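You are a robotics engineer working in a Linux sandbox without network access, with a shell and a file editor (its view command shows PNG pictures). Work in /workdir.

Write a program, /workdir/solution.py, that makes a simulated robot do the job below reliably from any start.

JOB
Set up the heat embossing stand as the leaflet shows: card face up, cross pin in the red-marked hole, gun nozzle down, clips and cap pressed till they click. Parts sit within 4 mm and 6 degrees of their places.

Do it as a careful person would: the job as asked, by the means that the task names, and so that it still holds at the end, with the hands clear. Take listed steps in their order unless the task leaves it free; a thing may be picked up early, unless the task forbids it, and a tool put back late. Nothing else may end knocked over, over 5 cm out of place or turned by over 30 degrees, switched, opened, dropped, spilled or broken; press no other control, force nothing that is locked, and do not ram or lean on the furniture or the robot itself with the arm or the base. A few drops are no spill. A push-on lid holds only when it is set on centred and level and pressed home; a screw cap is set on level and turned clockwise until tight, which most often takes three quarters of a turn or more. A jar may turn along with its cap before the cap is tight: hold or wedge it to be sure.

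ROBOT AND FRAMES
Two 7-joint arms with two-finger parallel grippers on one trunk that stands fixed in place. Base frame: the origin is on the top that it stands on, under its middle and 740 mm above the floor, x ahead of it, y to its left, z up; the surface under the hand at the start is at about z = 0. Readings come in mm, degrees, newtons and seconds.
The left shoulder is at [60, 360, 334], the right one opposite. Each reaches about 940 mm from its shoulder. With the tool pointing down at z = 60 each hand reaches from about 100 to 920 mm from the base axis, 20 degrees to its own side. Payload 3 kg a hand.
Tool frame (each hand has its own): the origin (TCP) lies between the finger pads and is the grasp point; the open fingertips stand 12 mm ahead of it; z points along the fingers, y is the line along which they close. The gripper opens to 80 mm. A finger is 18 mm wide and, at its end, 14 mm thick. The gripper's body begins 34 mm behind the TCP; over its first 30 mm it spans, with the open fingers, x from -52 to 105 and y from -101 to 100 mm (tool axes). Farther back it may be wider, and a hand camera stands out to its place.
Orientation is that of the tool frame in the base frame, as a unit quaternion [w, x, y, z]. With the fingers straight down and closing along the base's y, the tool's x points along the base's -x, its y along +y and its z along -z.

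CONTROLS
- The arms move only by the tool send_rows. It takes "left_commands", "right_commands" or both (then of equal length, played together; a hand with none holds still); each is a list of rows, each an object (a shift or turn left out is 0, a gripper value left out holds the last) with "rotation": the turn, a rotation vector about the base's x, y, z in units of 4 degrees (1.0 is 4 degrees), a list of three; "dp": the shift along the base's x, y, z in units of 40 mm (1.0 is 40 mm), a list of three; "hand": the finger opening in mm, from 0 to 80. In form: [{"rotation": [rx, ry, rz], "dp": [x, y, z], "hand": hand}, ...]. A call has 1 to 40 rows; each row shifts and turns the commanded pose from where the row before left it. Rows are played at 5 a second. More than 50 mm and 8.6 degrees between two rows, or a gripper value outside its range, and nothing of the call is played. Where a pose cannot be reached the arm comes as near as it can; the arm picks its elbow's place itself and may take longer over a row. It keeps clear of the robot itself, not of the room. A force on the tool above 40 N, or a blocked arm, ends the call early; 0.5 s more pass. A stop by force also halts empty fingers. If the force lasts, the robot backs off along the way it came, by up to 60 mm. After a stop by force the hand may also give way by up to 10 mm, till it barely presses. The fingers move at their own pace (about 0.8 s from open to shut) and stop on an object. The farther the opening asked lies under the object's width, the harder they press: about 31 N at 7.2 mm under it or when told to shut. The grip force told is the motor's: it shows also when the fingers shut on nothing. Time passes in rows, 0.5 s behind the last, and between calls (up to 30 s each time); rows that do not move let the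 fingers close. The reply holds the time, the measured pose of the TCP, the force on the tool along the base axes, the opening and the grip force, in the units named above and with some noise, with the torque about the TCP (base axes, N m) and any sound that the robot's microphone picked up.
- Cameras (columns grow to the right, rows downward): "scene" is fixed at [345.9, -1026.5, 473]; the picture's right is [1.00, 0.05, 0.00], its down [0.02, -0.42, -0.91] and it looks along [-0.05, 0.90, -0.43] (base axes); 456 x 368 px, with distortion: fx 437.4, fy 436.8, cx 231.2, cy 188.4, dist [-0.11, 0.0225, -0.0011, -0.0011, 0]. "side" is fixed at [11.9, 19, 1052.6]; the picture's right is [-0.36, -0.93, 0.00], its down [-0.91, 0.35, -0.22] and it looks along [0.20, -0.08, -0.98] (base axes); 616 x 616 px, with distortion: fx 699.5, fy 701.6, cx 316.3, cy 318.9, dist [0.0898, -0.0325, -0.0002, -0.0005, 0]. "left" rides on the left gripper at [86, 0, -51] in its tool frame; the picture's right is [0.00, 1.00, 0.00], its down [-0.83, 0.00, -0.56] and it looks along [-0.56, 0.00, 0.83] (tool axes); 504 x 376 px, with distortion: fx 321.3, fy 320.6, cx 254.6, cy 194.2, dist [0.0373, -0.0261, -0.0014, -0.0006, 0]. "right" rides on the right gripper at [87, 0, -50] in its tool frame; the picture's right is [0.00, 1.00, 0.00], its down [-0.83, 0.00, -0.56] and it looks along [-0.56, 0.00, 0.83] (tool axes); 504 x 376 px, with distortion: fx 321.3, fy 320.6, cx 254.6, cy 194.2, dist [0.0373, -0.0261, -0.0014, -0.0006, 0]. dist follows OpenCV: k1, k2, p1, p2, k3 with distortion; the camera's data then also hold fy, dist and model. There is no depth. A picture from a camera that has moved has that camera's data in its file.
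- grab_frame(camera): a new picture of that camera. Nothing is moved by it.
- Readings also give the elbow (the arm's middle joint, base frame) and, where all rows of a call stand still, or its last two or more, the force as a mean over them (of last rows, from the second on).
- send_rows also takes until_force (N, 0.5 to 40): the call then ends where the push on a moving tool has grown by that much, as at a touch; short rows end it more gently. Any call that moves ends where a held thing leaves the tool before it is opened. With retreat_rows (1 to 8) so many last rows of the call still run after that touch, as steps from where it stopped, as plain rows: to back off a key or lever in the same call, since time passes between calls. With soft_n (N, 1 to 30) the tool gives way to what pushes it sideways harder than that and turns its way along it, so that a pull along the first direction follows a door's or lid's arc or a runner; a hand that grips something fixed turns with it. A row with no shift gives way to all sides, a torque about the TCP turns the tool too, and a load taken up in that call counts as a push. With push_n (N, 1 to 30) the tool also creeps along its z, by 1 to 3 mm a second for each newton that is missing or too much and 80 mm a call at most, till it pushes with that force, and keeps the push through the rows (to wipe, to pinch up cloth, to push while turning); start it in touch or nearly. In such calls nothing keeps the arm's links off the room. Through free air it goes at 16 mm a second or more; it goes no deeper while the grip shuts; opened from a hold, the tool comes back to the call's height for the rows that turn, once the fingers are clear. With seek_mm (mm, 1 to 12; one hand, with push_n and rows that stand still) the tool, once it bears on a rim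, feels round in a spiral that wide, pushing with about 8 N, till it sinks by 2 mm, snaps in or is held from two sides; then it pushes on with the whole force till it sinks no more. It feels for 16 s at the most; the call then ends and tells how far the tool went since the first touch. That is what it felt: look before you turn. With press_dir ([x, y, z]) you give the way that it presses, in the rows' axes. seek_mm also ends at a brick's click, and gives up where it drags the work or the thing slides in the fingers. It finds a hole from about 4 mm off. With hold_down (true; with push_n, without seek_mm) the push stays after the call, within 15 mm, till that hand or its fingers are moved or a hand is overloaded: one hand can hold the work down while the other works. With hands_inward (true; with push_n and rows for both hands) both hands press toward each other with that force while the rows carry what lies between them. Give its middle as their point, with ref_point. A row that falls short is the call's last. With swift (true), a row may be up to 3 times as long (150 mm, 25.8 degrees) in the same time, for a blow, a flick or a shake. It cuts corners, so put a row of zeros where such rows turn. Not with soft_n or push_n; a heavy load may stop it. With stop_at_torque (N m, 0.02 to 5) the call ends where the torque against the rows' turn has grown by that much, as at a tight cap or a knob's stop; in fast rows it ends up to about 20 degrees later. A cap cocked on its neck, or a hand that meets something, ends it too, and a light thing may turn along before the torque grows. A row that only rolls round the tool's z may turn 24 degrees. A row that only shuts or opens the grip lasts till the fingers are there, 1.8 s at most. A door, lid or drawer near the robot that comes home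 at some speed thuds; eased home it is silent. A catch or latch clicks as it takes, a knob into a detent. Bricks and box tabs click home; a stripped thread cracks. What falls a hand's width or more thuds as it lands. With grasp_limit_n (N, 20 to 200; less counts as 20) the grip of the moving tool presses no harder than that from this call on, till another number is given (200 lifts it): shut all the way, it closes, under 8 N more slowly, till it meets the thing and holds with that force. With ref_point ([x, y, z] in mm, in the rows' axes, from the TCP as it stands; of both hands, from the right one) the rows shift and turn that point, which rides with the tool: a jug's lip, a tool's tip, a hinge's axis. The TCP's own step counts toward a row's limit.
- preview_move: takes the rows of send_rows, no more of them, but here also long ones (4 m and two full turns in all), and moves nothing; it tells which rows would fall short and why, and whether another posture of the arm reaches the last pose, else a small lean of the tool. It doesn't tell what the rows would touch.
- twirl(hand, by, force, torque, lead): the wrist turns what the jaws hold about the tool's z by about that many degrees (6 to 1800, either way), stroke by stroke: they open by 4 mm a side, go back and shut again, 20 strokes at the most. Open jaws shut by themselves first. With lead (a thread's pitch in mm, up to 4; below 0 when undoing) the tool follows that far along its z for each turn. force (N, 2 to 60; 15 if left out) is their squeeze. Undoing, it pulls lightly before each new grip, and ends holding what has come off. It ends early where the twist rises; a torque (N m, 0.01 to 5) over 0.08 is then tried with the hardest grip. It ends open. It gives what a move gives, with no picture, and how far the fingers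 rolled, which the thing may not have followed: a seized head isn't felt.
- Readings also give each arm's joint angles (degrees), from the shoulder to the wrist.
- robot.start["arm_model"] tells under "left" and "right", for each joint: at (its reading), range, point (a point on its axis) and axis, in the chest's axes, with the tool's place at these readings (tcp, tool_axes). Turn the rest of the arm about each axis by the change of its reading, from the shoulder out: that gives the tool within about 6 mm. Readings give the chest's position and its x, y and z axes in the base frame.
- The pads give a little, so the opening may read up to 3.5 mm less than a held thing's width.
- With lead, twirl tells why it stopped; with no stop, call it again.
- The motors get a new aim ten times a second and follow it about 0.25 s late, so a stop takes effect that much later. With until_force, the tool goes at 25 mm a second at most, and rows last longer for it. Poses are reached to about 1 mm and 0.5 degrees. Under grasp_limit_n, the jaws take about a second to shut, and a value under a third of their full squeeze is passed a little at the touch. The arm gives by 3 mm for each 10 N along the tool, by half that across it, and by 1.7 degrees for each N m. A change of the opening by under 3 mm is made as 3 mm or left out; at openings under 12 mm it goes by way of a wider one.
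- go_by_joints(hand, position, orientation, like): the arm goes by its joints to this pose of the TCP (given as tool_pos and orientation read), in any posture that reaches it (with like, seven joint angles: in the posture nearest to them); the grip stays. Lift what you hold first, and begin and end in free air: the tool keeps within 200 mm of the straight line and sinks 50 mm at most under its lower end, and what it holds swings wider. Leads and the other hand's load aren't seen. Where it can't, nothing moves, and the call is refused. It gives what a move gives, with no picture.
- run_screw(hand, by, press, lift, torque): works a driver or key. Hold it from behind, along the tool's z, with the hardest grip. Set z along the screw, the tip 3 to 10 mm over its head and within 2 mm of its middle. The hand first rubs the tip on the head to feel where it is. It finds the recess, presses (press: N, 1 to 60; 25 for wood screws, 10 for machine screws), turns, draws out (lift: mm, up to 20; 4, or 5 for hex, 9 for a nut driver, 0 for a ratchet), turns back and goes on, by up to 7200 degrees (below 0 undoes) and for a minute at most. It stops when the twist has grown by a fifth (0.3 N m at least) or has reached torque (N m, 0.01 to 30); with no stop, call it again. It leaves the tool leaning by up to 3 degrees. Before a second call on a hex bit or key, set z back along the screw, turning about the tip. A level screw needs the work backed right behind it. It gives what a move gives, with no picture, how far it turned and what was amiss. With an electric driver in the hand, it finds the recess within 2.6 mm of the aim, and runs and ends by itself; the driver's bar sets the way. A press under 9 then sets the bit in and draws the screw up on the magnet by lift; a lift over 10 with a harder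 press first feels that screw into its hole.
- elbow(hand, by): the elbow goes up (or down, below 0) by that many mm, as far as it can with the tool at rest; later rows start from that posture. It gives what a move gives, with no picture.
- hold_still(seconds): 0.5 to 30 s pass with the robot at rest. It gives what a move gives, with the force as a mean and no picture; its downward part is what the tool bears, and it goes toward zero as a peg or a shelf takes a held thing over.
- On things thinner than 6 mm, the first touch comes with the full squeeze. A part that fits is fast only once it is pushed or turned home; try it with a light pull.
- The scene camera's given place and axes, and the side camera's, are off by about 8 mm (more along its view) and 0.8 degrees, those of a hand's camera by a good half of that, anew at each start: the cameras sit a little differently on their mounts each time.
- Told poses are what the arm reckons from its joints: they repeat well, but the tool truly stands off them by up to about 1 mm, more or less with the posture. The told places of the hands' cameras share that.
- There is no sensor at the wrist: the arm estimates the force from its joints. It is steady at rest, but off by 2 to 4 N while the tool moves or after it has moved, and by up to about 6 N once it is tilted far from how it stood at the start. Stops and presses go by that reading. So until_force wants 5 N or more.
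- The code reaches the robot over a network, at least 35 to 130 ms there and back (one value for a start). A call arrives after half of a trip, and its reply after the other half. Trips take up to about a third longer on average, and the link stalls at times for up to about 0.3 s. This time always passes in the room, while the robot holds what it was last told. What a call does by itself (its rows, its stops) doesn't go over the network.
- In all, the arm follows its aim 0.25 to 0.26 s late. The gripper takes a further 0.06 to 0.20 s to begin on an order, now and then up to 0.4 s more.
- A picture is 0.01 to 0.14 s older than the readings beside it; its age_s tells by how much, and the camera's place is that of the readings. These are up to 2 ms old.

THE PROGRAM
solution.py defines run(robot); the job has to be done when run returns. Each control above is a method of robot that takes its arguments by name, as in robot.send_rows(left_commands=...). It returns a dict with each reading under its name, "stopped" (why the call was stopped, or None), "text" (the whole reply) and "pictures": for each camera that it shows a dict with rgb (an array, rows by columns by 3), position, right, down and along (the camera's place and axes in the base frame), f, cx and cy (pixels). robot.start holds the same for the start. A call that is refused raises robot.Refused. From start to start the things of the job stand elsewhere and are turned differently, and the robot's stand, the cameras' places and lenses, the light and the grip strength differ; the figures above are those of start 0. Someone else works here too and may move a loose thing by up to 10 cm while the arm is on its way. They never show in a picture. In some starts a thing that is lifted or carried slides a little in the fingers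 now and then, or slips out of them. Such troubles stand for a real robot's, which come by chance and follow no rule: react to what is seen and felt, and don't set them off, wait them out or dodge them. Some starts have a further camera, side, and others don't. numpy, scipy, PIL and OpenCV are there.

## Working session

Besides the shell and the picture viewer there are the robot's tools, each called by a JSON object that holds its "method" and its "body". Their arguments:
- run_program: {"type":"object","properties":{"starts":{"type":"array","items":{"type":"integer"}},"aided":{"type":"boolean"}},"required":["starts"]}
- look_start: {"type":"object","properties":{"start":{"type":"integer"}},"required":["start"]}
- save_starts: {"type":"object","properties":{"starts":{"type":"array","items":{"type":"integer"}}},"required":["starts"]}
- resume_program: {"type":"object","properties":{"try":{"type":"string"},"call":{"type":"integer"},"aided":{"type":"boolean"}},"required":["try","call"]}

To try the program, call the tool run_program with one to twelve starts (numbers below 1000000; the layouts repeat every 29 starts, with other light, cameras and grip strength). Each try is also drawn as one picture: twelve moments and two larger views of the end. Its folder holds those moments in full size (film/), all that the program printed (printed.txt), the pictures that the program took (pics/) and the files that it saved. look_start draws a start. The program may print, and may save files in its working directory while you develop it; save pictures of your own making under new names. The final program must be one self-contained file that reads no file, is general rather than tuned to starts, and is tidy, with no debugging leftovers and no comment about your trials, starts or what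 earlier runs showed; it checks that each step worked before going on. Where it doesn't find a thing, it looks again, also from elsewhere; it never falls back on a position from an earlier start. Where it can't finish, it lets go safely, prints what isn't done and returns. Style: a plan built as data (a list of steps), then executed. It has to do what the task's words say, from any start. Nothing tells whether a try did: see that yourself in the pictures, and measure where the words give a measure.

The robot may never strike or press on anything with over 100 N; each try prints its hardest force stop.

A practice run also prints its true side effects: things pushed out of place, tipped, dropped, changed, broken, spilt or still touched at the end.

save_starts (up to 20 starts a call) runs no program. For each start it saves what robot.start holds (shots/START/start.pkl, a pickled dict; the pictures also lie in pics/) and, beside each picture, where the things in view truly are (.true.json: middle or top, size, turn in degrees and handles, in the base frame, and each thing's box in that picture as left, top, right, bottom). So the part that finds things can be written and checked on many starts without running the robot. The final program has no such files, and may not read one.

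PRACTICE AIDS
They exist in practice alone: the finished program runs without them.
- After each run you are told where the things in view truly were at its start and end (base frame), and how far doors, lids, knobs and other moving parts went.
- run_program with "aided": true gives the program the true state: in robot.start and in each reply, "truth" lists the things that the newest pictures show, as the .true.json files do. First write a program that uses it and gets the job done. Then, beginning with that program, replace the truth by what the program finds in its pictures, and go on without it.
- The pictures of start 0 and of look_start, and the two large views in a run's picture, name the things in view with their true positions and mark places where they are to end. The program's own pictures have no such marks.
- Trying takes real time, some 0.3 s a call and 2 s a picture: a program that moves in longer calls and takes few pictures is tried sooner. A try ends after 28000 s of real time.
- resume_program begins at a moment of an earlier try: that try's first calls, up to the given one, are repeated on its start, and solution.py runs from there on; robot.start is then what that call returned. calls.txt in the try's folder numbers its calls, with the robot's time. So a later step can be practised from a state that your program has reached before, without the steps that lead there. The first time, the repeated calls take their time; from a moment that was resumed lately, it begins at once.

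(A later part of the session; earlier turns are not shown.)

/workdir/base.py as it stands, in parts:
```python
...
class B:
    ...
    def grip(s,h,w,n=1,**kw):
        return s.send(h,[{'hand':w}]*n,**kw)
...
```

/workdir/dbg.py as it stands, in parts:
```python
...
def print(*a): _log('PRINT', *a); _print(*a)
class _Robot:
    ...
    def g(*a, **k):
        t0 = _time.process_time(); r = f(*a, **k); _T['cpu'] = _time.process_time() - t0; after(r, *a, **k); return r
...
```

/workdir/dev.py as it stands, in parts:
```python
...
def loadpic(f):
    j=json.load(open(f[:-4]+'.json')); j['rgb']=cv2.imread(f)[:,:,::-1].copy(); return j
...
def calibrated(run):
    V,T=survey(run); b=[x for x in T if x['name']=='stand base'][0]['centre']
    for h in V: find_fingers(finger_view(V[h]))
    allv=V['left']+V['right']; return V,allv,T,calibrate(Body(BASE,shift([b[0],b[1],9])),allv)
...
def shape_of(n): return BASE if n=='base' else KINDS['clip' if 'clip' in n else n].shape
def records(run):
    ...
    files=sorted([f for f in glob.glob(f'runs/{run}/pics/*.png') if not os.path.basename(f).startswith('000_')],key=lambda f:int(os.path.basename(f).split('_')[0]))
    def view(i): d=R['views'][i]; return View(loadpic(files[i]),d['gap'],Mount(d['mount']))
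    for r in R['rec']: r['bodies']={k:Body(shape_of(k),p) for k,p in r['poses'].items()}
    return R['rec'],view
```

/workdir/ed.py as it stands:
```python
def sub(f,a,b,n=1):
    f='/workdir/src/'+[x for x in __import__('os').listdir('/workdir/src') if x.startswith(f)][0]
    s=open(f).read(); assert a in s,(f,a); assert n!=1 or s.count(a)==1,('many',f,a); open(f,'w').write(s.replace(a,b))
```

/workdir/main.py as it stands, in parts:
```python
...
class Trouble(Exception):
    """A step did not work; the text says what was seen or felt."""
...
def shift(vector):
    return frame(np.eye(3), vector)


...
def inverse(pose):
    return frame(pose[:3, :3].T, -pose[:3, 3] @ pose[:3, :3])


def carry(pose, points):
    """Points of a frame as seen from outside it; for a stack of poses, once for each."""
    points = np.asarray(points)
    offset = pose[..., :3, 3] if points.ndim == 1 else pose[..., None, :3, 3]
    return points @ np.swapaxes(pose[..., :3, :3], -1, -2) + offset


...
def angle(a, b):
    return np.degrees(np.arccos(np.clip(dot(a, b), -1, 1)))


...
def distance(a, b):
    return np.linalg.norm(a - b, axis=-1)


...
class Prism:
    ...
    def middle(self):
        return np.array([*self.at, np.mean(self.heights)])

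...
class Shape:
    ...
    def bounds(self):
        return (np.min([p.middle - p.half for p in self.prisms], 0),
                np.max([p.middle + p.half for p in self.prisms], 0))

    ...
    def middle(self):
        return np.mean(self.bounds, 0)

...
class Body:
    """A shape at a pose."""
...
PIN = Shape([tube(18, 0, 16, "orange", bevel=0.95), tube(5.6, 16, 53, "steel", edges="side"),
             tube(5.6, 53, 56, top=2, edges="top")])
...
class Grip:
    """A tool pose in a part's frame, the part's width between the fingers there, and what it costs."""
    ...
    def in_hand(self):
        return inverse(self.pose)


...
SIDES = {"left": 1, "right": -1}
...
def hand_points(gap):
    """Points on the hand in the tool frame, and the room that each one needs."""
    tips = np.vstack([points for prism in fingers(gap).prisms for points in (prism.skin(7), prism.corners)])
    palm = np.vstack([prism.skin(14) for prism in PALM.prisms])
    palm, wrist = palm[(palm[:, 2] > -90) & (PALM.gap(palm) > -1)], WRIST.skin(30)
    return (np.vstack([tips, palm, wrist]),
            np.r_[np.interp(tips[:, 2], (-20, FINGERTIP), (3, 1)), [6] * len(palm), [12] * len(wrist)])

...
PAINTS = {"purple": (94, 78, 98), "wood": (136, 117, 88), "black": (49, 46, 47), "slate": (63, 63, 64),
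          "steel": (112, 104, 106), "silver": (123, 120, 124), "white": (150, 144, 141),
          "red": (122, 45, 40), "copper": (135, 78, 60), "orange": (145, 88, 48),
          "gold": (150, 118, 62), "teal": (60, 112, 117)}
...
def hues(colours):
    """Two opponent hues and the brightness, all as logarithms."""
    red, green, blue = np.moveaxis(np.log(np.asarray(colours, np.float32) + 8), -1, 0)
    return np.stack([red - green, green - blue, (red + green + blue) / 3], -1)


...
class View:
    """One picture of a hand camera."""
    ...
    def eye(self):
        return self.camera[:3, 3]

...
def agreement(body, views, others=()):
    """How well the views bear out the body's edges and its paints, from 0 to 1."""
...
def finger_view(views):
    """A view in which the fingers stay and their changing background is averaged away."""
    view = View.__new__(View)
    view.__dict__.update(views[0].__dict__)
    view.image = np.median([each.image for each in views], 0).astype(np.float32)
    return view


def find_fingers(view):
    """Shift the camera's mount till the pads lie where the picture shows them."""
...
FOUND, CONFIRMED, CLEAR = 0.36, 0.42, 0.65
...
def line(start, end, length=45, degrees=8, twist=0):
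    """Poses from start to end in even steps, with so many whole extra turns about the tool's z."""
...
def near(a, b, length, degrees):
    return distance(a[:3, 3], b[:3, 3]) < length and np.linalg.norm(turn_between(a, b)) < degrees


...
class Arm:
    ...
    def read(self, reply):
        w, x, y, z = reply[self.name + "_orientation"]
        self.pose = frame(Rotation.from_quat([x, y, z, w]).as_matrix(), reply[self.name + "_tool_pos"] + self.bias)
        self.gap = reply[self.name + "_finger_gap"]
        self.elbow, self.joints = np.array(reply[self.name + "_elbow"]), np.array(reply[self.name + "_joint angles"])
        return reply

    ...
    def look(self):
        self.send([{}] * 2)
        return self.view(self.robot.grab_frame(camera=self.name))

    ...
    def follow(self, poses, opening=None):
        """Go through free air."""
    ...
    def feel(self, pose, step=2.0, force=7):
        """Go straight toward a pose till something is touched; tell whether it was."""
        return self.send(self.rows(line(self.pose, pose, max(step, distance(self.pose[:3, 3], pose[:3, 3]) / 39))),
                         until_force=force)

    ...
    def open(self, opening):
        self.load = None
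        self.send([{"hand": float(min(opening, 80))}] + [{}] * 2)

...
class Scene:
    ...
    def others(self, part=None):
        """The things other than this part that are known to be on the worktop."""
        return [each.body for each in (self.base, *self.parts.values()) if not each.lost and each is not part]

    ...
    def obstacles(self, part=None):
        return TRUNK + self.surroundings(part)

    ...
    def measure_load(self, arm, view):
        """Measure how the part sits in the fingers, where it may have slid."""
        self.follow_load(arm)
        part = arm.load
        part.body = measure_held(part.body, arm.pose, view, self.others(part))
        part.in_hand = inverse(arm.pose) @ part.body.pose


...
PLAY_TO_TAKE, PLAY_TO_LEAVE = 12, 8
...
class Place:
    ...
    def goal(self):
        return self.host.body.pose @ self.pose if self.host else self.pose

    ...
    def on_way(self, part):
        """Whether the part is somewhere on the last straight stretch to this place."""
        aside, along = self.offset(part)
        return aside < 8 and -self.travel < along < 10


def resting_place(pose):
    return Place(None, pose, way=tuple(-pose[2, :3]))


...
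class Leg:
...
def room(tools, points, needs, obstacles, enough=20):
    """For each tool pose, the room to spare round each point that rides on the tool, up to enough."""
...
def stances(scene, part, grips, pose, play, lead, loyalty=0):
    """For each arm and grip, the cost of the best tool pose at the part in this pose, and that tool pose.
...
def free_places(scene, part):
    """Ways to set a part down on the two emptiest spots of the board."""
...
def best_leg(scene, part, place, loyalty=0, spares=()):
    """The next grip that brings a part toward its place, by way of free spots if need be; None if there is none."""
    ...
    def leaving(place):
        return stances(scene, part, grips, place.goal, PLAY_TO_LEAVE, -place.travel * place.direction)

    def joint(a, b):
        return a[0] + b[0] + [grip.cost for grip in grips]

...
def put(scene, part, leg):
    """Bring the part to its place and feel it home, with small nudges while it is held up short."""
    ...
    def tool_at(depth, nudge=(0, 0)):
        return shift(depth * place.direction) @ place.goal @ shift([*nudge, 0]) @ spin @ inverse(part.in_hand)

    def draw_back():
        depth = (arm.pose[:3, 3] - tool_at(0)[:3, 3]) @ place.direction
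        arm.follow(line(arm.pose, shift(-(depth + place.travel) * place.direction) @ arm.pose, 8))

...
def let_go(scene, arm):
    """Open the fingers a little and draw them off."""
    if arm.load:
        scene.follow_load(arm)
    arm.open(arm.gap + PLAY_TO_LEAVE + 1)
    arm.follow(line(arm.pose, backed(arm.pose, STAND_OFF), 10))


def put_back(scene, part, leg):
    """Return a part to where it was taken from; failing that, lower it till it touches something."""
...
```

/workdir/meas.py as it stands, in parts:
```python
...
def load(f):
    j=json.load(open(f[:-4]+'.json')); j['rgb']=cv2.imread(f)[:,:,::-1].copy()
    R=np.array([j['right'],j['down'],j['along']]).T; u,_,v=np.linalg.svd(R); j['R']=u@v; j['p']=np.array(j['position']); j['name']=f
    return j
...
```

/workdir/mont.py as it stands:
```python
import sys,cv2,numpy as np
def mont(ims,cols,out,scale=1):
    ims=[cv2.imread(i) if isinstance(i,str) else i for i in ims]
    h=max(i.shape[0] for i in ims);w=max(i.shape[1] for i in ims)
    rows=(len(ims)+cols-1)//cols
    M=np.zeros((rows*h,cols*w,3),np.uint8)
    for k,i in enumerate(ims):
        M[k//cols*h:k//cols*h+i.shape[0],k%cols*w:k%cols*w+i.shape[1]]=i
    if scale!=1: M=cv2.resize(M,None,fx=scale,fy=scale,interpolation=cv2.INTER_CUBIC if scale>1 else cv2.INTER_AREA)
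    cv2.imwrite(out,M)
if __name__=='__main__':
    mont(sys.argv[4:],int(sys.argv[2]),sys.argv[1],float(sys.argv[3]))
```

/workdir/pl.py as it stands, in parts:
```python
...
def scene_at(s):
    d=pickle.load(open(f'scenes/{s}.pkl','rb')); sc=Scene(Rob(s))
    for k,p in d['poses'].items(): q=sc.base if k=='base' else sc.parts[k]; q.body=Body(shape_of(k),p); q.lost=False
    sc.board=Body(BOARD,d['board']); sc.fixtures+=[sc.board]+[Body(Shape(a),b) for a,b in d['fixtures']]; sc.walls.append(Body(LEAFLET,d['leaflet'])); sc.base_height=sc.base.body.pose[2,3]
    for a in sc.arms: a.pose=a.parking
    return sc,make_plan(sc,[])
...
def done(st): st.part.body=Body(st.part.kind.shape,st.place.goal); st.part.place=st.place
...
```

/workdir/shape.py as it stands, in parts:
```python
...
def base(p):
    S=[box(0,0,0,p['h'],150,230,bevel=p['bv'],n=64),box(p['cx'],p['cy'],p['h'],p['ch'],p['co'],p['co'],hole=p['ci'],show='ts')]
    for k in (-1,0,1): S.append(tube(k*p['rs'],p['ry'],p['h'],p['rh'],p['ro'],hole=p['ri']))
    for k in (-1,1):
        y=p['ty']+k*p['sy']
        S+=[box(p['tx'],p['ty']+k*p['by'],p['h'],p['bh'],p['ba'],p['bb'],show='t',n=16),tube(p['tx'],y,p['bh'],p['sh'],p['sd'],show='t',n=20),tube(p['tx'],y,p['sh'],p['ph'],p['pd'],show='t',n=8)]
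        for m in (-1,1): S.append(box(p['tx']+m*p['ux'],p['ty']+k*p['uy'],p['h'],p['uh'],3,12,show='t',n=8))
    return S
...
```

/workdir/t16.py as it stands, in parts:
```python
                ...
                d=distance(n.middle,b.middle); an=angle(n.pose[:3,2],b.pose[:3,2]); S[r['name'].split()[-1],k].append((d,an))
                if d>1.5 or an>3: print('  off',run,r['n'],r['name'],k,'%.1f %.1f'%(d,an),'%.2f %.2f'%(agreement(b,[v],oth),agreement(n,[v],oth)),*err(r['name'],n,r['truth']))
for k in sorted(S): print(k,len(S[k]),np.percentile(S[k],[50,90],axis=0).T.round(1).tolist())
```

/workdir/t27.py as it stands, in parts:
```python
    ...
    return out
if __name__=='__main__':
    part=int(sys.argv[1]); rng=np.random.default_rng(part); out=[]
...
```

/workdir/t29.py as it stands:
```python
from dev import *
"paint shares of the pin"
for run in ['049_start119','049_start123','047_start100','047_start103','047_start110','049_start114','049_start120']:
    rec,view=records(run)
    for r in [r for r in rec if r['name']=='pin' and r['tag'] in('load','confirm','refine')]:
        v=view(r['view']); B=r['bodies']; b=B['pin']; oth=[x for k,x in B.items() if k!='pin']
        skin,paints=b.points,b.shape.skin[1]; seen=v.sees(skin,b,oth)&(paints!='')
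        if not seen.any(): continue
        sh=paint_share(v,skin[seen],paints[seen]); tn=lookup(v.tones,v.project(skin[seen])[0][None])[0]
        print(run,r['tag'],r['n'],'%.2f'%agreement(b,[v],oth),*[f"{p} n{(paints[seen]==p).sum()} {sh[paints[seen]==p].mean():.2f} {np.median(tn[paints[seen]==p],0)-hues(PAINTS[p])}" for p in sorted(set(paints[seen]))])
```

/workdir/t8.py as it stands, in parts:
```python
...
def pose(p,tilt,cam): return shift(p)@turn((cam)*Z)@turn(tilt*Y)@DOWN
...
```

```bash
cd /workdir; cat > t30.py <<'EOF'
from dev import *
"cast per view"
def cast_of(img,cast=np.zeros(3),widths=(.2,.12)):
    tones=hues(cv2.GaussianBlur(img,(0,0),.8))[::3,::3]; purple,wood=hues(PAINTS['purple']),hues(PAINTS['wood'])
    for width in widths:
        masks=[distance(tones[...,:2]-cast[:2],p[:2])<width for p in (purple,wood)]
        light=np.where(masks[0][...,None],tones-purple,tones-wood); ground=masks[0]|masks[1]
        if ground.mean()>.03: cast=np.median(light[ground],0)
    return cast,ground.mean()
for run in ['049_start119','049_start123','047_start100','047_start110','049_start114','049_start120','049_start116','049_start121','049_start117']:
    for h in SIDES:
        fs=sorted(glob.glob(f'runs/{run}/pics/*_{h}.png'),key=lambda f:int(os.path.basename(f).split('_')[0]))[1:]
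        I=[cv2.imread(f)[:,:,::-1].astype(np.float32) for f in fs]
        C=np.array([cast_of(i)[0] for i in I]); m=np.median(C[:6],0); d=distance(C[:,:2],m[:2])
        C2=np.array([cast_of(i,m,(.1,))[0] for i in I]); d2=distance(C2[:,:2],m[:2])
        print(run,h,len(C),m,'survey dev',d[:6].max().round(2),'dev',np.percentile(d,[50,80,90,100]),'n>.1',(d>.1).sum(),'| new',np.percentile(d2,[50,90,100]),np.percentile(C2[:,2]-m[2],[0,50,100]))
EOF
python3 t30.py
```

```text
049_start119 left 25 [ 0.03  0.04 -0.01] survey dev 0.02 dev [0.02 0.08 0.23 0.24] n>.1 5 | new [0.02 0.03 0.04] [-0.26  0.06  0.28]
049_start119 right 29 [0.04 0.05 0.12] survey dev 0.01 dev [0.01 0.03 0.04 0.22] n>.1 1 | new [0.01 0.03 0.04] [-0.42 -0.06  0.33]
049_start123 left 31 [0.03 0.   0.05] survey dev 0.01 dev [0.02 0.03 0.21 0.23] n>.1 4 | new [0.02 0.03 0.04] [-0.21  0.06  0.25]
049_start123 right 23 [ 0.   -0.01  0.04] survey dev 0.01 dev [0.01 0.02 0.02 0.03] n>.1 0 | new [0.01 0.02 0.03] [-0.22  0.05  0.33]
047_start100 left 19 [ 0.02  0.07 -0.13] survey dev 0.01 dev [0.01 0.03 0.26 0.29] n>.1 3 | new [0.01 0.02 0.03] [-0.26  0.03  0.21]
047_start100 right 35 [-0.03  0.05  0.04] survey dev 0.01 dev [0.01 0.03 0.04 0.24] n>.1 2 | new [0.01 0.03 0.04] [-0.3  -0.05  0.21]
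047_start110 left 26 [0.03 0.04 0.12] survey dev 0.01 dev [0.02 0.04 0.05 0.25] n>.1 2 | new [0.01 0.04 0.05] [-0.26  0.02  0.32]
047_start110 right 31 [-0.01  0.02  0.18] survey dev 0.01 dev [0.02 0.02 0.03 0.04] n>.1 0 | new [0.02 0.03 0.04] [-0.36 -0.07  0.23]
049_start114 left 22 [-0.02 -0.01  0.14] survey dev 0.01 dev [0.01 0.02 0.02 0.04] n>.1 0 | new [0.01 0.02 0.04] [-0.2   0.03  0.29]
049_start114 right 32 [0.   0.01 0.19] survey dev 0.02 dev [0.01 0.01 0.01 0.04] n>.1 0 | new [0.01 0.01 0.04] [-0.26 -0.08  0.24]
049_start120 left 26 [ 0.02  0.03 -0.08] survey dev 0.01 dev [0.01 0.01 0.02 0.03] n>.1 0 | new [0.01 0.02 0.03] [-0.15  0.07  0.22]
049_start120 right 38 [ 0.07  0.04 -0.06] survey dev 0.01 dev [0.01 0.01 0.02 0.28] n>.1 2 | new [0.01 0.02 0.02] [-0.24 -0.03  0.28]
049_start116 left 34 [ 0.    0.02 -0.05] survey dev 0.01 dev [0.01 0.02 0.03 0.05] n>.1 0 | new [0.01 0.03 0.05] [-0.09  0.08  0.43]
049_start116 right 54 [-0.05  0.01 -0.14] survey dev 0.01 dev [0.01 0.01 0.01 0.02] n>.1 0 | new [0.01 0.01 0.02] [-0.16  0.08  0.35]
049_start121 left 33 [ 0.06  0.03 -0.16] survey dev 0.01 dev [0.01 0.01 0.02 0.27] n>.1 2 | new [0.01 0.01 0.02] [-0.18 -0.02  0.31]
049_start121 right 33 [-0.02 -0.02 -0.01] survey dev 0.01 dev [0.01 0.01 0.02 0.03] n>.1 0 | new [0.01 0.02 0.03] [-0.34 -0.12  0.29]
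049_start117 left 29 [-0.04 -0.02  0.17] survey dev 0.01 dev [0.01 0.02 0.03 0.04] n>.1 0 | new [0.01 0.03 0.04] [-0.09  0.13  0.35]
049_start117 right 29 [-0.05 -0.02  0.21] survey dev 0.01 dev [0.01 0.01 0.01 0.02] n>.1 0 | new [0.01 0.01 0.01] [-0.28 -0.01  0.16]
```

```bash
cd /workdir; cp -r src src_049; cat ed.py; cat > /tmp/e1.py <<'EOF'
from ed import sub
sub('c', '''@dataclass(eq=False)
class Mount:
    """How a hand camera truly sits, in the frame that it is told to have."""
    pose: np.ndarray = field(default_factory=lambda: np.eye(4))
''', '''def light_on_ground(tones, cast, width):
    """How the light would have shifted each tone if it were that of the board or the table, and where it is."""
    purple, wood = hues(PAINTS["purple"]), hues(PAINTS["wood"])
    on_board, on_table = (distance(tones[..., :2] - cast[:2], paint[:2]) < width for paint in (purple, wood))
    return tones - np.where(on_board[..., None], purple, wood), on_board | on_table


@dataclass(eq=False)
class Mount:
    """How a hand camera truly sits, in the frame that it is told to have, and its colour cast."""
    pose: np.ndarray = field(default_factory=lambda: np.eye(4))
    cast: np.ndarray = field(default_factory=lambda: np.zeros(3))
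''')
sub('c', '''        purple, wood = hues(PAINTS["purple"]), hues(PAINTS["wood"])
        cast = np.zeros(3)
        for width in (0.2, 0.12):
            masks = [distance(tones[..., :2] - cast[:2], paint[:2]) < width for paint in (purple, wood)]
            light = np.where(masks[0][..., None], tones - purple, tones - wood)
            ground = masks[0] | masks[1]
            if ground.mean() > 0.03:
                cast = np.median(light[ground], 0)
        ground &= tones[..., 2] > cast[2] + purple[2] - 0.6
''', '''        light, ground = light_on_ground(tones, self.mount.cast, 0.11)
        cast = np.median(light[ground], 0) if ground.mean() > 0.03 else self.mount.cast
        ground &= tones[..., 2] > cast[2] + hues(PAINTS["purple"])[2] - 0.6
''')
sub('c', '''def pad_edges(gap):''', '''def find_cast(views):
    """Measure a camera's colour cast on the board and the table in its views."""
    mount, tones = views[0].mount, hues(np.vstack([cv2.blur(view.image, (3, 3))[::4, ::4] for view in views]))
    for width in (0.2, 0.15, 0.11):
        light, ground = light_on_ground(tones, mount.cast, width)
        if ground.any():
            mount.cast = np.median(light[ground], 0)


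def pad_edges(gap):''')
sub('h', '''        find_fingers(finger_view([view for view in views if view.mount is arm.mount]))
''', '''        own = [view for view in views if view.mount is arm.mount]
        find_cast(own)
        find_fingers(finger_view(own))
''')
EOF
python3 /tmp/e1.py 2>&1 || PYTHONPATH=. python3 /tmp/e1.py
python3 - <<'EOF'
s=open('dev.py').read()
s=s.replace("""    def view(i): d=R['views'][i]; return View(loadpic(files[i]),d['gap'],Mount(d['mount']))
""","""    casts={}
    def view(i):
        d=R['views'][i]; h=files[i].split('_')[-1]
        if h not in casts:
            m=Mount(); find_cast([View(loadpic(f),80,m) for f in [f for f in files if f.endswith(h)][:4]]); casts[h]=m.cast
        return View(loadpic(files[i]),d['gap'],Mount(d['mount'],casts[h]))
""").replace("    for h in V: find_fingers(finger_view(V[h]))","    for h in V: find_cast(V[h][:4]); find_fingers(finger_view(V[h]))")
open('dev.py','w').write(s)
EOF
python3 t29.py | grep -E "load|confirm" | cut -c1-140 | head -24;  for f in bench/l0.txt bench/l1.txt; do tail -n 1 $f; done
```

```text
def sub(f,a,b,n=1):
    f='/workdir/src/'+[x for x in __import__('os').listdir('/workdir/src') if x.startswith(f)][0]
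    s=open(f).read(); assert a in s,(f,a); assert n!=1 or s.count(a)==1,('many',f,a); open(f,'w').write(s.replace(a,b))
049_start119 load 291 0.65 orange n33 0.26 [-0.08 -0.28 -0.6 ] steel n66 0.73 [0.01 0.01 0.03]
049_start119 confirm 297 0.72 orange n33 0.38 [-0.03 -0.22 -0.22] steel n67 0.74 [-0.01  0.    0.09]
049_start119 load 313 0.61 orange n36 0.19 [-0.02 -0.08 -0.03] steel n69 0.82 [0.   0.04 0.08]
049_start119 confirm 324 0.79 orange n35 0.42 [-0.09 -0.28  0.03] steel n22 0.63 [ 0.06  0.03 -0.09]
049_start119 confirm 427 0.72 orange n66 0.53 [-0.12 -0.17  0.09] steel n20 0.47 [-0.03  0.12 -0.28]
049_start123 load 283 0.75 orange n33 0.30 [-0.13 -0.26 -0.46] steel n59 0.70 [0.02 0.05 0.04]
049_start123 confirm 289 0.63 orange n33 0.42 [ 0.01 -0.09 -0.25] steel n66 0.52 [0.04 0.02 0.06]
049_start123 load 305 0.68 orange n32 0.26 [ 0.06  0.09 -0.05] steel n62 0.81 [ 0.02  0.06 -0.05]
049_start123 confirm 313 0.75 orange n39 0.31 [-0.13 -0.39  0.01] steel n32 0.67 [ 0.08  0.06 -0.1 ]
049_start123 confirm 416 0.39 orange n61 0.64 [-0.12 -0.14  0.03] steel n13 0.00 [ 0.32  0.46 -0.53]
047_start100 load 285 0.63 orange n32 0.23 [-0.02 -0.11 -0.52] steel n59 0.64 [-0.    0.01 -0.15]
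047_start100 confirm 291 0.79 orange n33 0.35 [ 0.01 -0.14 -0.23] steel n66 0.73 [ 0.   -0.02 -0.1 ]
047_start100 load 308 0.68 orange n31 0.24 [ 0.03 -0.07 -0.37] steel n68 0.75 [0.   0.07 0.13]
047_start100 confirm 313 0.79 orange n8 0.41 [-0.29 -0.42  0.03] steel n18 0.93 [-0.01  0.05  0.1 ]
047_start100 confirm 414 0.31 orange n66 0.59 [-0.11 -0.15  0.09] steel n19 0.01 [ 0.3   0.43 -0.45]
047_start103 load 290 0.68 orange n33 0.25 [-0.12 -0.3  -0.59] steel n66 0.71 [0.01 0.01 0.05]
047_start103 confirm 297 0.73 orange n33 0.38 [-0.   -0.24 -0.27] steel n66 0.72 [0.   0.   0.12]
047_start103 load 314 0.77 orange n33 0.32 [-0.04 -0.13 -0.47] steel n68 0.82 [0.01 0.03 0.09]
047_start103 confirm 320 0.52 orange n21 0.41 [-0.26 -0.44 -0.13] steel n26 0.97 [-0.    0.03  0.02]
047_start103 confirm 330 0.68 orange n48 0.59 [0.02 0.09 0.06] steel n6 0.30 [ 0.13  0.09 -0.55]
047_start103 confirm 452 0.41 orange n58 0.58 [-0.11 -0.16  0.21] steel n8 0.01 [ 0.28  0.43 -0.46]
047_start110 load 278 0.64 orange n33 0.23 [-0.1  -0.3  -0.59] steel n59 0.69 [ 0.01  0.02 -0.04]
047_start110 confirm 284 0.71 orange n36 0.33 [-0.05 -0.35 -0.27] steel n59 0.61 [ 0.03 -0.01 -0.02]
047_start110 load 300 0.73 orange n34 0.29 [-0.03 -0.09 -0.48] steel n61 0.86 [-0.02  0.04  0.  ]
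041_start14 150
041_start15 147
```

```bash
cd /workdir; cat > t31.py <<'EOF'
from pl import *
for s in map(int,sys.argv[1:]):
    sc,plan=scene_at(s)
    for st in plan:
        if st.part.name=='pin': break
        done(st)
    p=st.part; G=p.kind.grips
    end=stances(sc,p,G,st.place.goal,PLAY_TO_LEAVE,-st.place.travel*st.place.direction)[0]+[g.cost for g in G]
    a=np.array([round(angle(g.in_hand[:3,2],-Z))*np.sign(g.in_hand[0,2]) for g in G])
    o=f"{s} base {sc.base.body.middle[:2].round()} end:"+' '.join(f"{x:.0f}:{end[0,a==x].min():.1f}/{end[1,a==x].min():.1f}" for x in np.unique(a))
    for n in range(3):
        l=best_leg(sc,p,st.place); o+=f" | {l.arm.name} {angle(l.grip.in_hand[:3,2],-Z)*np.sign(l.grip.in_hand[0,2]):.0f}{'S' if l.grip not in G else ''}"
        p.body=Body(PIN,l.leaving@l.grip.in_hand)
        if l.place is st.place: break
    print(o,flush=True)
EOF
python3 t31.py $(seq 0 28)
```

```text
0 base [ 381. -201.] end:-90:inf/inf 90:inf/inf 116:1.1/1.3 123:1.5/1.3 130:2.0/1.2 137:2.9/1.4 | right -114S
1 base [ 430. -100.] end:-90:inf/inf 90:inf/inf 116:0.6/1.3 123:0.7/1.2 130:0.9/1.1 137:1.5/1.3 | left 90 | left 116
2 base [ 429. -100.] end:-90:inf/inf 90:inf/inf 116:0.6/1.3 123:0.7/1.2 130:0.9/1.1 137:1.4/1.4 | left 90 | left 116
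3 base [ 431. -100.] end:-90:inf/inf 90:inf/inf 116:0.6/1.3 123:0.7/1.2 130:0.9/1.1 137:1.5/1.4 | left 90 | left 116
4 base [430. -51.] end:-90:inf/inf 90:inf/inf 116:0.5/1.4 123:0.5/1.3 130:0.6/1.2 137:1.0/1.4 | left 90 | left 116
5 base [381. -51.] end:-90:inf/inf 90:inf/inf 116:0.5/1.4 123:0.5/1.3 130:0.5/1.3 137:0.9/1.5 | left 90 | left 116
6 base [ 429. -100.] end:-90:inf/inf 90:inf/inf 116:0.6/1.3 123:0.7/1.2 130:0.9/1.1 137:1.5/1.4 | left 90 | left 116
7 base [ 430. -150.] end:-90:inf/inf 90:inf/inf 116:0.8/1.2 123:1.1/1.2 130:1.5/1.1 137:2.2/1.3 | left 90 | left 116
8 base [ 430. -101.] end:-90:inf/inf 90:inf/inf 116:0.6/1.3 123:0.7/1.2 130:0.9/1.1 137:1.5/1.4 | left 90 | left 116
9 base [ 431. -200.] end:-90:inf/inf 90:inf/inf 116:1.3/1.2 123:1.8/1.1 130:2.4/1.1 137:inf/1.3 | right -90 | left 116
10 base [ 430. -101.] end:-90:inf/inf 90:inf/inf 116:0.6/1.3 123:0.7/1.2 130:0.9/1.1 137:1.5/1.3 | left 90 | left 116
11 base [ 430. -100.] end:-90:inf/inf 90:inf/inf 116:0.6/1.3 123:0.7/1.2 130:0.9/1.1 137:1.4/1.4 | left 90 | left 116
12 base [ 431. -200.] end:-90:inf/inf 90:inf/inf 116:1.3/1.2 123:1.8/1.1 130:2.4/1.1 137:inf/1.3 | right -90 | left 116
13 base [430.   0.] end:-90:inf/inf 90:inf/inf 116:0.5/1.4 123:0.5/1.3 130:0.5/1.3 137:0.8/1.4 | left 90 | left 116
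14 base [ 430. -151.] end:-90:inf/inf 90:inf/inf 116:0.8/1.2 123:1.1/1.2 130:1.5/1.1 137:2.2/1.3 | left 90 | left 116
15 base [ 430. -100.] end:-90:inf/inf 90:inf/inf 116:0.6/1.3 123:0.7/1.2 130:0.9/1.1 137:1.4/1.4 | left 90 | left 116
16 base [ 430. -100.] end:-90:inf/inf 90:inf/inf 116:0.6/1.3 123:0.7/1.2 130:0.9/1.1 137:1.5/1.3 | left 90 | left 116
17 base [429. -49.] end:-90:inf/inf 90:inf/inf 116:0.5/1.4 123:0.5/1.3 130:0.6/1.2 137:1.0/1.4 | left 90 | left 116
18 base [ 429. -101.] end:-90:inf/inf 90:inf/inf 116:0.6/1.3 123:0.7/1.2 130:0.9/1.1 137:1.5/1.4 | left 90 | left 116
19 base [ 380. -151.] end:-90:inf/inf 90:inf/inf 116:0.7/1.3 123:0.9/1.3 130:1.2/1.3 137:1.9/1.5 | left 90 | left 116
20 base [380. -50.] end:-90:inf/inf 90:inf/inf 116:0.5/1.4 123:0.5/1.3 130:0.5/1.3 137:0.9/1.5 | left 90 | left 116
21 base [ 429. -100.] end:-90:inf/inf 90:inf/inf 116:0.6/1.3 123:0.7/1.2 130:0.9/1.1 137:1.4/1.4 | left 90 | left 116
22 base [380. -50.] end:-90:inf/inf 90:inf/inf 116:0.5/1.4 123:0.5/1.3 130:0.5/1.3 137:0.9/1.5 | left 90 | left 116
23 base [ 430. -101.] end:-90:inf/inf 90:inf/inf 116:0.6/1.3 123:0.7/1.2 130:0.9/1.1 137:1.5/1.3 | left 90 | left 116
24 base [ 380. -100.] end:-90:inf/inf 90:inf/inf 116:0.5/1.4 123:0.6/1.3 130:0.7/1.3 137:1.2/1.5 | left 90 | left 116
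25 base [ 430. -100.] end:-90:inf/inf 90:inf/inf 116:0.6/1.3 123:0.7/1.2 130:0.9/1.1 137:1.4/1.4 | left 90 | left 116
26 base [380. -49.] end:-90:inf/inf 90:inf/inf 116:0.5/1.4 123:0.5/1.3 130:0.5/1.3 137:0.9/1.5 | left 90 | left 116
27 base [381. -50.] end:-90:inf/inf 90:inf/inf 116:0.5/1.4 123:0.5/1.3 130:0.5/1.3 137:0.9/1.5 | left 90 | left 116
28 base [ 380. -101.] end:-90:inf/inf 90:inf/inf 116:0.5/1.4 123:0.6/1.3 130:0.7/1.3 137:1.2/1.5 | left 90 | left 116
```

```bash
cd /workdir; cat > t32.py <<'EOF'
from why import *
sc,plan=scene_at(0)
for st in plan:
    if st.part.name=='pin': break
    done(st)
p=st.part; G=p.kind.grips; a=np.array([round(angle(g.in_hand[:3,2],-Z))*np.sign(g.in_hand[0,2]) for g in G])
def show(tag,c): print(tag,' '.join(f"{x:.0f}:{c[0,a==x].min():.1f}/{c[1,a==x].min():.1f}" for x in np.unique(a)))
show('start',stances(sc,p,G,p.body.pose,PLAY_TO_TAKE,20*Z)[0]); print(p.body.middle,p.body.pose[:3,2])
for s in free_places(sc,p): show(f"{s.goal[:3,3].round()} {s.goal[:3,2].round(1)}",stances(sc,p,G,s.goal,PLAY_TO_LEAVE,15*Z)[0])
EOF
python3 t32.py; grep -h "leg pin" runs/*_start0/log.txt runs/*_start29/log.txt| tail -8
```

```text
start -90:inf/inf 90:inf/inf 116:inf/inf 123:inf/inf 130:inf/inf 137:inf/inf
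[ 356.17 -389.35   18.  ] [0.02 1.   0.  ]
[ 253. -526.   18.] [1. 0. 0.] -90:inf/inf 90:inf/inf 116:inf/inf 123:inf/inf 130:inf/inf 137:inf/inf
[ 261. -546.   18.] [0.7 0.7 0. ] -90:inf/inf 90:inf/inf 116:inf/inf 123:inf/inf 130:inf/3.2 137:inf/6.4
[ 281. -554.   18.] [0. 1. 0.] -90:inf/inf 90:inf/inf 116:inf/1.7 123:inf/1.1 130:inf/0.7 137:inf/3.9
[ 301. -546.   18.] [-0.7  0.7  0. ] -90:inf/inf 90:inf/inf 116:inf/0.8 123:inf/0.4 130:inf/0.4 137:inf/4.3
[ 309. -526.   18.] [-1.  0.  0.] -90:inf/inf 90:inf/inf 116:inf/1.0 123:inf/0.6 130:inf/0.4 137:inf/4.3
[ 301. -506.   18.] [-0.7 -0.7  0. ] -90:inf/inf 90:inf/inf 116:inf/3.0 123:inf/2.3 130:inf/1.8 137:inf/5.0
[ 281. -498.   18.] [-0. -1.  0.] -90:inf/inf 90:inf/inf 116:inf/inf 123:inf/inf 130:inf/inf 137:inf/inf
[ 261. -506.   18.] [ 0.7 -0.7  0. ] -90:inf/inf 90:inf/inf 116:inf/inf 123:inf/inf 130:inf/inf 137:inf/inf
[ 281. -526.    9.] [0. 0. 1.] -90:inf/inf 90:inf/inf 116:inf/inf 123:inf/inf 130:inf/inf 137:inf/inf
[417. 104.  18.] [1. 0. 0.] -90:0.4/0.4 90:0.4/0.3 116:2.8/0.9 123:12.0/10.5 130:12.3/11.3 137:inf/inf
[426.  84.  18.] [0.7 0.7 0. ] -90:0.7/0.1 90:0.1/0.6 116:0.2/2.7 123:0.3/inf 130:1.8/inf 137:inf/inf
[445.  76.  18.] [0. 1. 0.] -90:inf/0.0 90:0.0/inf 116:0.1/inf 123:0.7/2.0 130:3.2/4.2 137:inf/inf
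[465.  84.  18.] [-0.7  0.7  0. ] -90:0.9/0.1 90:0.1/0.8 116:0.2/0.7 123:0.4/0.8 130:inf/inf 137:inf/inf
[473. 104.  18.] [-1.  0.  0.] -90:0.4/0.3 90:0.3/0.3 116:0.3/0.6 123:0.4/0.9 130:0.5/1.4 137:9.3/10.6
[465. 124.  18.] [-0.7 -0.7  0. ] -90:0.1/0.6 90:0.6/0.1 116:0.5/0.9 123:0.5/1.6 130:0.6/2.4 137:4.0/inf
[445. 132.  18.] [-0. -1.  0.] -90:0.0/inf 90:inf/0.0 116:1.3/0.5 123:1.0/0.9 130:1.0/1.5 137:4.3/5.5
[426. 124.  18.] [ 0.7 -0.7  0. ] -90:0.1/0.8 90:1.0/0.1 116:inf/0.1 123:3.3/0.2 130:inf/0.3 137:inf/4.2
[445. 104.   9.] [0. 0. 1.] -90:inf/inf 90:inf/inf 116:inf/inf 123:inf/inf 130:inf/inf 137:inf/inf
[293 396] leg pin left [354. -402. 28.] tilt 16 cam -92 -> [437. 114. 28.] tilt 13 cam 134 STAGE 3.3s
[293 396] leg pin left [354. -402. 28.] tilt 16 cam -92 -> [437. 114. 28.] tilt 13 cam 134 STAGE 3.6s
[300 410] leg pin left [355. -402. 28.] tilt 16 cam -92 -> [437. 114. 28.] tilt 13 cam 134 STAGE 3.4s
[300 410] leg pin left [355. -402. 28.] tilt 16 cam -92 -> [437. 114. 28.] tilt 13 cam 134 STAGE 3.7sgrep: runs/*_start29/log.txt: No such file or directory
```

```bash
cd /workdir; cat > /tmp/e2.py <<'EOF'
from ed import sub
sub('g', '''REGRIP = 6
TIGHT = 20
''', '''REGRIP, MAKESHIFT, TIGHT = 6, 12, 20
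''')
sub('g', '''    options = [(joint(start, end), end, place)]
''', '''    end[0][:, len(part.kind.grips):] += MAKESHIFT * bool(place.host)
    options = [(joint(start, end), end, place)]
''')
sub('g', '''def kinship(tools, other):''', '''def strikes(tool, obstacles):
    """Whether the palm or the wrist would touch an obstacle."""
    points, needs = hand_points(0)
    return (room(tool, points, needs, obstacles) + needs)[0, needs > 3].min() < 0


def kinship(tools, other):''')
sub('b', '''    Its spare grips serve where the usual ones do not. In the stand it may have play and sag.''',
 '''    Its spare grips get it out of tight spots. In the stand it may have play and sag.''')
sub('h', '''        if not near(tool_at(0), leg.leaving, 40, 30):
''', '''        if not near(tool_at(0), leg.leaving, 40, 30) or strikes(tool_at(0), scene.obstacles(part)):
''')
sub('h', '''        if short < place.slack:
            break
        draw_back()
    else:
        raise Trouble(f"the {part.name} is held up {short:.0f} mm short of its place")
''', '''        if short < place.slack or not place.host:
            break
        draw_back()
    else:
        raise Trouble(f"the {part.name} is held up {short:.0f} mm short of its place")
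    if place.bears and not (scene.measure_load(arm, arm.look()) > FOUND and place.on_way(part)):
        arm.follow(line(arm.pose, shift(-place.travel * place.direction) @ arm.pose, 8))
        raise Trouble(f"the {part.name} has turned in the fingers instead of going in")
''')
sub('f', '''        """Measure how the part sits in the fingers, where it may have slid."""''',
 '''        """Measure how the part sits in the fingers, where it may have slid; tell how well it shows."""''')
sub('f', '''        part.in_hand = inverse(arm.pose) @ part.body.pose
''', '''        part.in_hand = inverse(arm.pose) @ part.body.pose
        return agreement(part.body, [view], self.others(part))
''')
sub('h', '''def put_back(scene, part, leg):
    """Return a part to where it was taken from; failing that, lower it till it touches something."""
    arm = leg.arm
    try:
        put(scene, part, replace(leg, leaving=leg.taking, place=resting_place(leg.taking @ leg.grip.in_hand)))
    except Trouble:
        if arm.load:
            arm.feel(shift(-arm.pose[2, 3] * Z) @ arm.pose)
        let_go(scene, arm)
''', '''def set_aside(scene, part, leg):
    """Set a part down as it now sits in the fingers: on a free spot, where it was taken, or on whatever is below."""
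    arm, grip = leg.arm, Grip(inverse(part.in_hand), leg.grip.width, 0)
    index, ways = (scene.arms.index(arm), 0), {}
    for spot in free_places(scene, part) + [resting_place(leg.taking @ leg.grip.in_hand)]:
        costs, tools = stances(scene, part, [grip], spot.goal, PLAY_TO_LEAVE, spot.travel * Z)
        ways[replace(leg, leaving=tools[index], grip=grip, place=spot)] = costs[index]
    for way in sorted(ways, key=ways.get)[:4]:
        if arm.load and np.isfinite(ways[way]):
            with suppress(Trouble):
                return put(scene, part, way)
    if arm.load:
        arm.feel(shift(-arm.pose[2, 3] * Z) @ arm.pose)
    let_go(scene, arm)
''')
sub('h', "            put_back(scene, part, leg)", "            set_aside(scene, part, leg)")
EOF
PYTHONPATH=. python3 /tmp/e2.py; python3 t31.py 0 9; for f in bench/l0.txt bench/l1.txt; do tail -n 1 $f; done
```

```text
0 base [ 381. -201.] end:-90:inf/inf 90:inf/inf 116:1.1/1.3 123:1.5/1.3 130:2.0/1.2 137:2.9/1.4 | right 114S | right 116
9 base [ 431. -200.] end:-90:inf/inf 90:inf/inf 116:1.3/1.2 123:1.8/1.1 130:2.4/1.1 137:inf/1.3 | right -90 | left 116
041_start9 225
041_start8 219
```

```bash
cd /workdir; grep -h -B2 -A4 "not where" runs/049_start111/log.txt runs/049_start120/log.txt | cut -c1-150; grep -B6 -A12 "slid too far" runs/049_start122/log.txt | cut -c1-150; grep -h "forecast none" runs/049_start123/log.txt | cut -c1-140 | awk 'NR%6==1'; grep -h "preview_move" runs/049_start120/log.txt | cut -c1-200
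```

```text
[217 330] leg gold pot left [244. -89. 40.] tilt 0 cam 70 -> [331. -187. 53.] tilt 0 cam 70 0.9s
[225 341] refine NO gold pot e[39.2 -51.8 -0.2] lean 0.0/0 0.04 12
[225 341] PRINT Trying again, as the gold pot is not where it was.
[237 359] track base e[1.5 1.1 -0.8] lean 0.0/0 yaw 0.0/-90 0.73 |
[237 359] find gold pot e[0.8 1.2 -0.2] lean 0.0/0
[237 359] leg gold pot left [206. -36. 40.] tilt 6 cam 80 -> [331. -185. 54.] tilt 6 cam 70 0.9s
[243 371] refine gold pot e[0.6 1.1 -0.2] lean 0.0/0 0.67 4
--
[253 332] leg silver pot left [272. -98. 40.] tilt 0 cam 70 -> [479. -136. 53.] tilt 0 cam 50 0.8s
[261 342] refine NO silver pot e[1.6 -89.5 -0.2] lean 0.0/0 0.05 12
[261 342] PRINT Trying again, as the silver pot is not where it was.
[273 360] track base e[-0. 0.2 -1.3] lean 0.0/0 yaw 0.1/-90 0.67 |
[273 360] find silver pot e[-0.4 -0.4 -0.2] lean 0.0/0
[273 360] leg silver pot left [270. -8. 40.] tilt 6 cam 90 -> [480. -136. 53.] tilt 6 cam 50 0.8s
[279 371] refine silver pot e[-0.3 -0.5 -0.2] lean 0.0/0 0.73 4
[412 556] shut 26.5 [49. 27. 25. 142. -29. 26. 20.] [383. 0. 23. -1.]
[416 561] load cap e[0.2 -4. -0.2] lean 38.5/1 0.74
[416 561] track base e[0.3 0.3 -1. ] lean 0.0/0 yaw -0.1/-90 0.36 | holder e[-0.7 -0.5 -0.3] lean 2.8/3 yaw -0.1/-90 0.82 | column e[-0.2 0.3 -0.6] le
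[419 568] elbow right [196. -120. 509.] -> [130. -103. 524.] [73. 40. 7. 111. -4. 78. 3.] tool moved 1.2
[421 569] load cap e[-0.3 -2.3 2.8] lean 0.9/38 0.77
[422 571] feel touch [-0.2 0.4 20. ] F [-2.5, -1.7, -0.4] gap 26.5
[424 574] PRINT Trying again, as the cap has slid too far in the fingers.
[432 584] track base e[0.3 0.3 -0.7] lean 0.0/0 yaw -0.1/-90 0.00 | holder e[-0.7 -0.5 -0.1] lean 2.8/3 yaw -0.1/-90 0.00 | column e[-0.2 0.3 -0.4] le
[432 584] confirm ok cap e[0.2 1.1 -0. ] lean 0.0/0 0.80
[432 584] leg cap right [135. 58. 14.] tilt 0 cam -10 -> [475. -65. 187.] tilt 1 cam -140 0.8s
[438 589] refine cap e[0.7 0.5 -0. ] lean 0.0/0 0.58 3
[438 589] leg cap right [136. 57. 14.] tilt 0 cam -10 -> [475. -65. 187.] tilt 1 cam -140 0.8s
[444 597] shut 26.6 [76. 24. 2. 149. -6. 8. -86.] [352. 0. 8. -90.]
[448 603] load cap e[-1.6 -0.6 -0.3] lean 1.3/1 0.65
[448 603] track base e[0. 0.1 -0.7] lean 0.0/0 yaw 0.0/-90 0.58 | holder e[-1. -0.8 0.2] lean 2.5/3 yaw 0.1/-90 0.67 | column e[-0.5 0.1 -0.4] lean 1.
[455 612] settle [0.6 -0.5 0.1] [43. 4. -8. 135. -0. 40. -4.] [425. 1. 40. -4.]
[456 614] feel touch [-0.2 -0. 3.3] F [0.2, -1.9, 1.2] gap 26.6
[456 614] short 1.4
[460 618] send_rows heard = snap -1.3 13.3
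[342 440] forecast none 49 [-7. -11. 6. 111. 2. 80. -2.] [478. -114. 232.] tilt 0 cam -100
[343 440] forecast none 56 [-7. -11. 6. 111. 2. 80. -2.] [478. -114. 232.] tilt 0 cam -150
[344 440] forecast none 44 [-7. -11. 6. 111. 2. 80. -2.] [478. -114. 232.] tilt 0 cam -50
[345 440] forecast none 60 [-7. -11. 6. 111. 2. 80. -2.] [478. -114. 232.] tilt 0 cam 170
[346 440] forecast none 43 [-7. -11. 6. 111. 2. 80. -2.] [478. -114. 232.] tilt 0 cam -10
[347 440] forecast none 65 [-7. -11. 6. 111. 2. 80. -2.] [478. -114. 232.] tilt 0 cam 130
[176 231] preview_move left hand would fall short = row 22 (row 22: the arm would meet the robot's body; short by 32.0 mm and 0.0 degrees; no clear posture reaches the last pose from here; it does wit
[177 231] preview_move left hand would fall short = row 23 (row 23: the arm would meet the robot's body; short by 32.0 mm and 0.0 degrees; no clear posture reaches the last pose from here; it does wit
[178 231] preview_move left hand would fall short = row 27 (row 27: the arm would meet the robot's body; short by 32.0 mm and 0.0 degrees; no clear posture reaches the last pose from here; it does wit
[179 231] preview_move left hand would fall short = row 27 (row 27: the arm would meet the robot's body; short by 32.0 mm and 0.0 degrees; no clear posture reaches the last pose from here; it does wit
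[180 231] preview_move left hand would fall short = row 27 (row 27: the arm would meet the robot's body; short by 32.0 mm and 0.0 degrees; no clear posture reaches the last pose from here; it does wit
```

```bash
cd /workdir; cat > t33.py <<'EOF'
from dev import *
import collections
D=[d for f in glob.glob('bench/held*.pkl') for d in pickle.load(open(f,'rb'))]
for d in D:
    sh=shape_of(d['name']); P=d['poses']; tipz=sh.bounds[1][2] if d['name']=='pin' else 0
    mid=carry(P,sh.middle); d['e']=np.maximum(distance(mid,carry(d['ref'],sh.middle)),0)
    d['a']=angle(P[:,:3,2],d['ref'][:3,2]); rel=P@inverse(P[0]); d['turn']=np.degrees(np.arctan2(rel[:,0,2],rel[:,0,0])); d['shift']=np.linalg.norm(rel[:,:3,3],axis=1)
    d['kind']=d['name'].split()[-1]
def old(d):
    F=d['F']; s=F[:,0]/(F[:,1]+4)*F[:,4]*np.minimum(1,1.25*F[:,5]/max(F[0,5],1)); doubt=np.r_[9,0,.06,[.12]*72]
    s=np.where((F[:,6]<-2)&(doubt>0),-1,s)-doubt
    return np.argmax(s[:3]) if s[:3].max()>CLEAR else np.argmax(s)
def report(f,show=False):
    R=collections.defaultdict(list)
    for d in D:
        i=f(d); e,a=d['e'][i],d['a'][i]; R[d['k']].append((e>2 or a>3.5,e>4 or a>7))
        if show and (e>3 or a>6) and d['k']<=show-1: print('   ',d['run'],d['n'],d['name'],d['k'],d['good'],'cand',i,'%.1f %.1f'%(e,a),'best',d['e'][1:].min().round(1))
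    return ' '.join(f"k{k}: {np.sum(R[k],0)}" for k in sorted(R))+f' of {len(R[0])}'
def new(m0=.25,A=.06,B=.12,T=0,S=0,pw=1,col=2,clear=9):
    def f(d):
        F=d['F']; W=max(F[1,col+1],F[0,col+1])+4
        s=((F[:,col]*F[:,4]**pw-m0*F[:,col+1])/W+m0); doubt=np.r_[9,0,A,[B]*72]+T*np.abs(d['turn'])+S*d['shift']
        s=np.where((F[:,6]<-2)&(np.arange(75)>1),-1,s)-doubt
        return np.argmax(s[:3]) if s[:3].max()>clear else np.argmax(s)
    return f
if __name__=='__main__':
    print('old',report(old,1))
    for m0 in (.15,.3,.45):
      for A,B,T,S in ((.06,.12,0,0),(.03,.03,.004,.006),(.02,.02,.006,.01),(.02,.02,.01,.015)):
        for pw in (0,1): print(m0,A,B,T,S,pw,report(new(m0,A,B,T,S,pw)))
EOF
sleep 420; for f in bench/l0.txt bench/l1.txt; do tail -n 1 $f; done; python3 t33.py
```

```text
049_start121 402
049_start118 405
    039_start12 352 pin 0 False cand 2 3.5 1.7 best 1.0
    041_start9 301 pin 0 False cand 2 3.5 1.9 best 0.6
    042_start6 559 cap 0 False cand 2 3.9 0.8 best 1.1
    047_start105 506 gun 0 False cand 49 22.1 23.3 best 0.6
    040_start12 649 pin 0 False cand 2 3.8 1.6 best 0.8
    041_start17 71 tile 0 False cand 2 3.4 1.4 best 0.4
    041_start17 328 silver pot 0 False cand 6 10.4 5.1 best 1.2
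    041_start17 423 pin 0 False cand 2 3.3 1.1 best 0.4
    047_start104 408 pin 0 False cand 2 3.6 1.5 best 1.7
    049_start116 323 pin 0 False cand 20 11.0 21.8 best 0.3
    049_start116 390 silver pot 0 False cand 34 3.7 17.9 best 0.2
old k0: [19  4] k1: [58 12] k2: [75 29] of 269
0.15 0.06 0.12 0 0 0 k0: [20  2] k1: [56  9] k2: [68 19] of 269
0.15 0.06 0.12 0 0 1 k0: [20  3] k1: [59 12] k2: [75 24] of 269
0.15 0.03 0.03 0.004 0.006 0 k0: [27  7] k1: [54  9] k2: [67 23] of 269
0.15 0.03 0.03 0.004 0.006 1 k0: [26  7] k1: [57 10] k2: [74 27] of 269
0.15 0.02 0.02 0.006 0.01 0 k0: [24  4] k1: [50  8] k2: [72 29] of 269
0.15 0.02 0.02 0.006 0.01 1 k0: [24  4] k1: [56  8] k2: [79 37] of 269
0.15 0.02 0.02 0.01 0.015 0 k0: [22  3] k1: [56  9] k2: [91 46] of 269
0.15 0.02 0.02 0.01 0.015 1 k0: [21  3] k1: [63 10] k2: [101  54] of 269
0.3 0.06 0.12 0 0 0 k0: [20  2] k1: [54  9] k2: [68 18] of 269
0.3 0.06 0.12 0 0 1 k0: [19  2] k1: [58 14] k2: [75 24] of 269
0.3 0.03 0.03 0.004 0.006 0 k0: [23  6] k1: [53  9] k2: [66 22] of 269
0.3 0.03 0.03 0.004 0.006 1 k0: [22  6] k1: [56 11] k2: [75 26] of 269
0.3 0.02 0.02 0.006 0.01 0 k0: [22  4] k1: [50  8] k2: [73 27] of 269
0.3 0.02 0.02 0.006 0.01 1 k0: [22  4] k1: [53  8] k2: [80 33] of 269
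0.3 0.02 0.02 0.01 0.015 0 k0: [22  3] k1: [56  9] k2: [87 42] of 269
0.3 0.02 0.02 0.01 0.015 1 k0: [21  3] k1: [63 10] k2: [100  54] of 269
0.45 0.06 0.12 0 0 0 k0: [21  2] k1: [54  9] k2: [64 16] of 269
0.45 0.06 0.12 0 0 1 k0: [20  2] k1: [56 11] k2: [73 21] of 269
0.45 0.03 0.03 0.004 0.006 0 k0: [25  6] k1: [54 10] k2: [64 19] of 269
0.45 0.03 0.03 0.004 0.006 1 k0: [24  6] k1: [55 12] k2: [72 26] of 269
0.45 0.02 0.02 0.006 0.01 0 k0: [23  4] k1: [51  9] k2: [74 24] of 269
0.45 0.02 0.02 0.006 0.01 1 k0: [22  4] k1: [53  9] k2: [82 35] of 269
0.45 0.02 0.02 0.01 0.015 0 k0: [22  1] k1: [57  9] k2: [89 39] of 269
0.45 0.02 0.02 0.01 0.015 1 k0: [21  1] k1: [65 12] k2: [100  53] of 269
```

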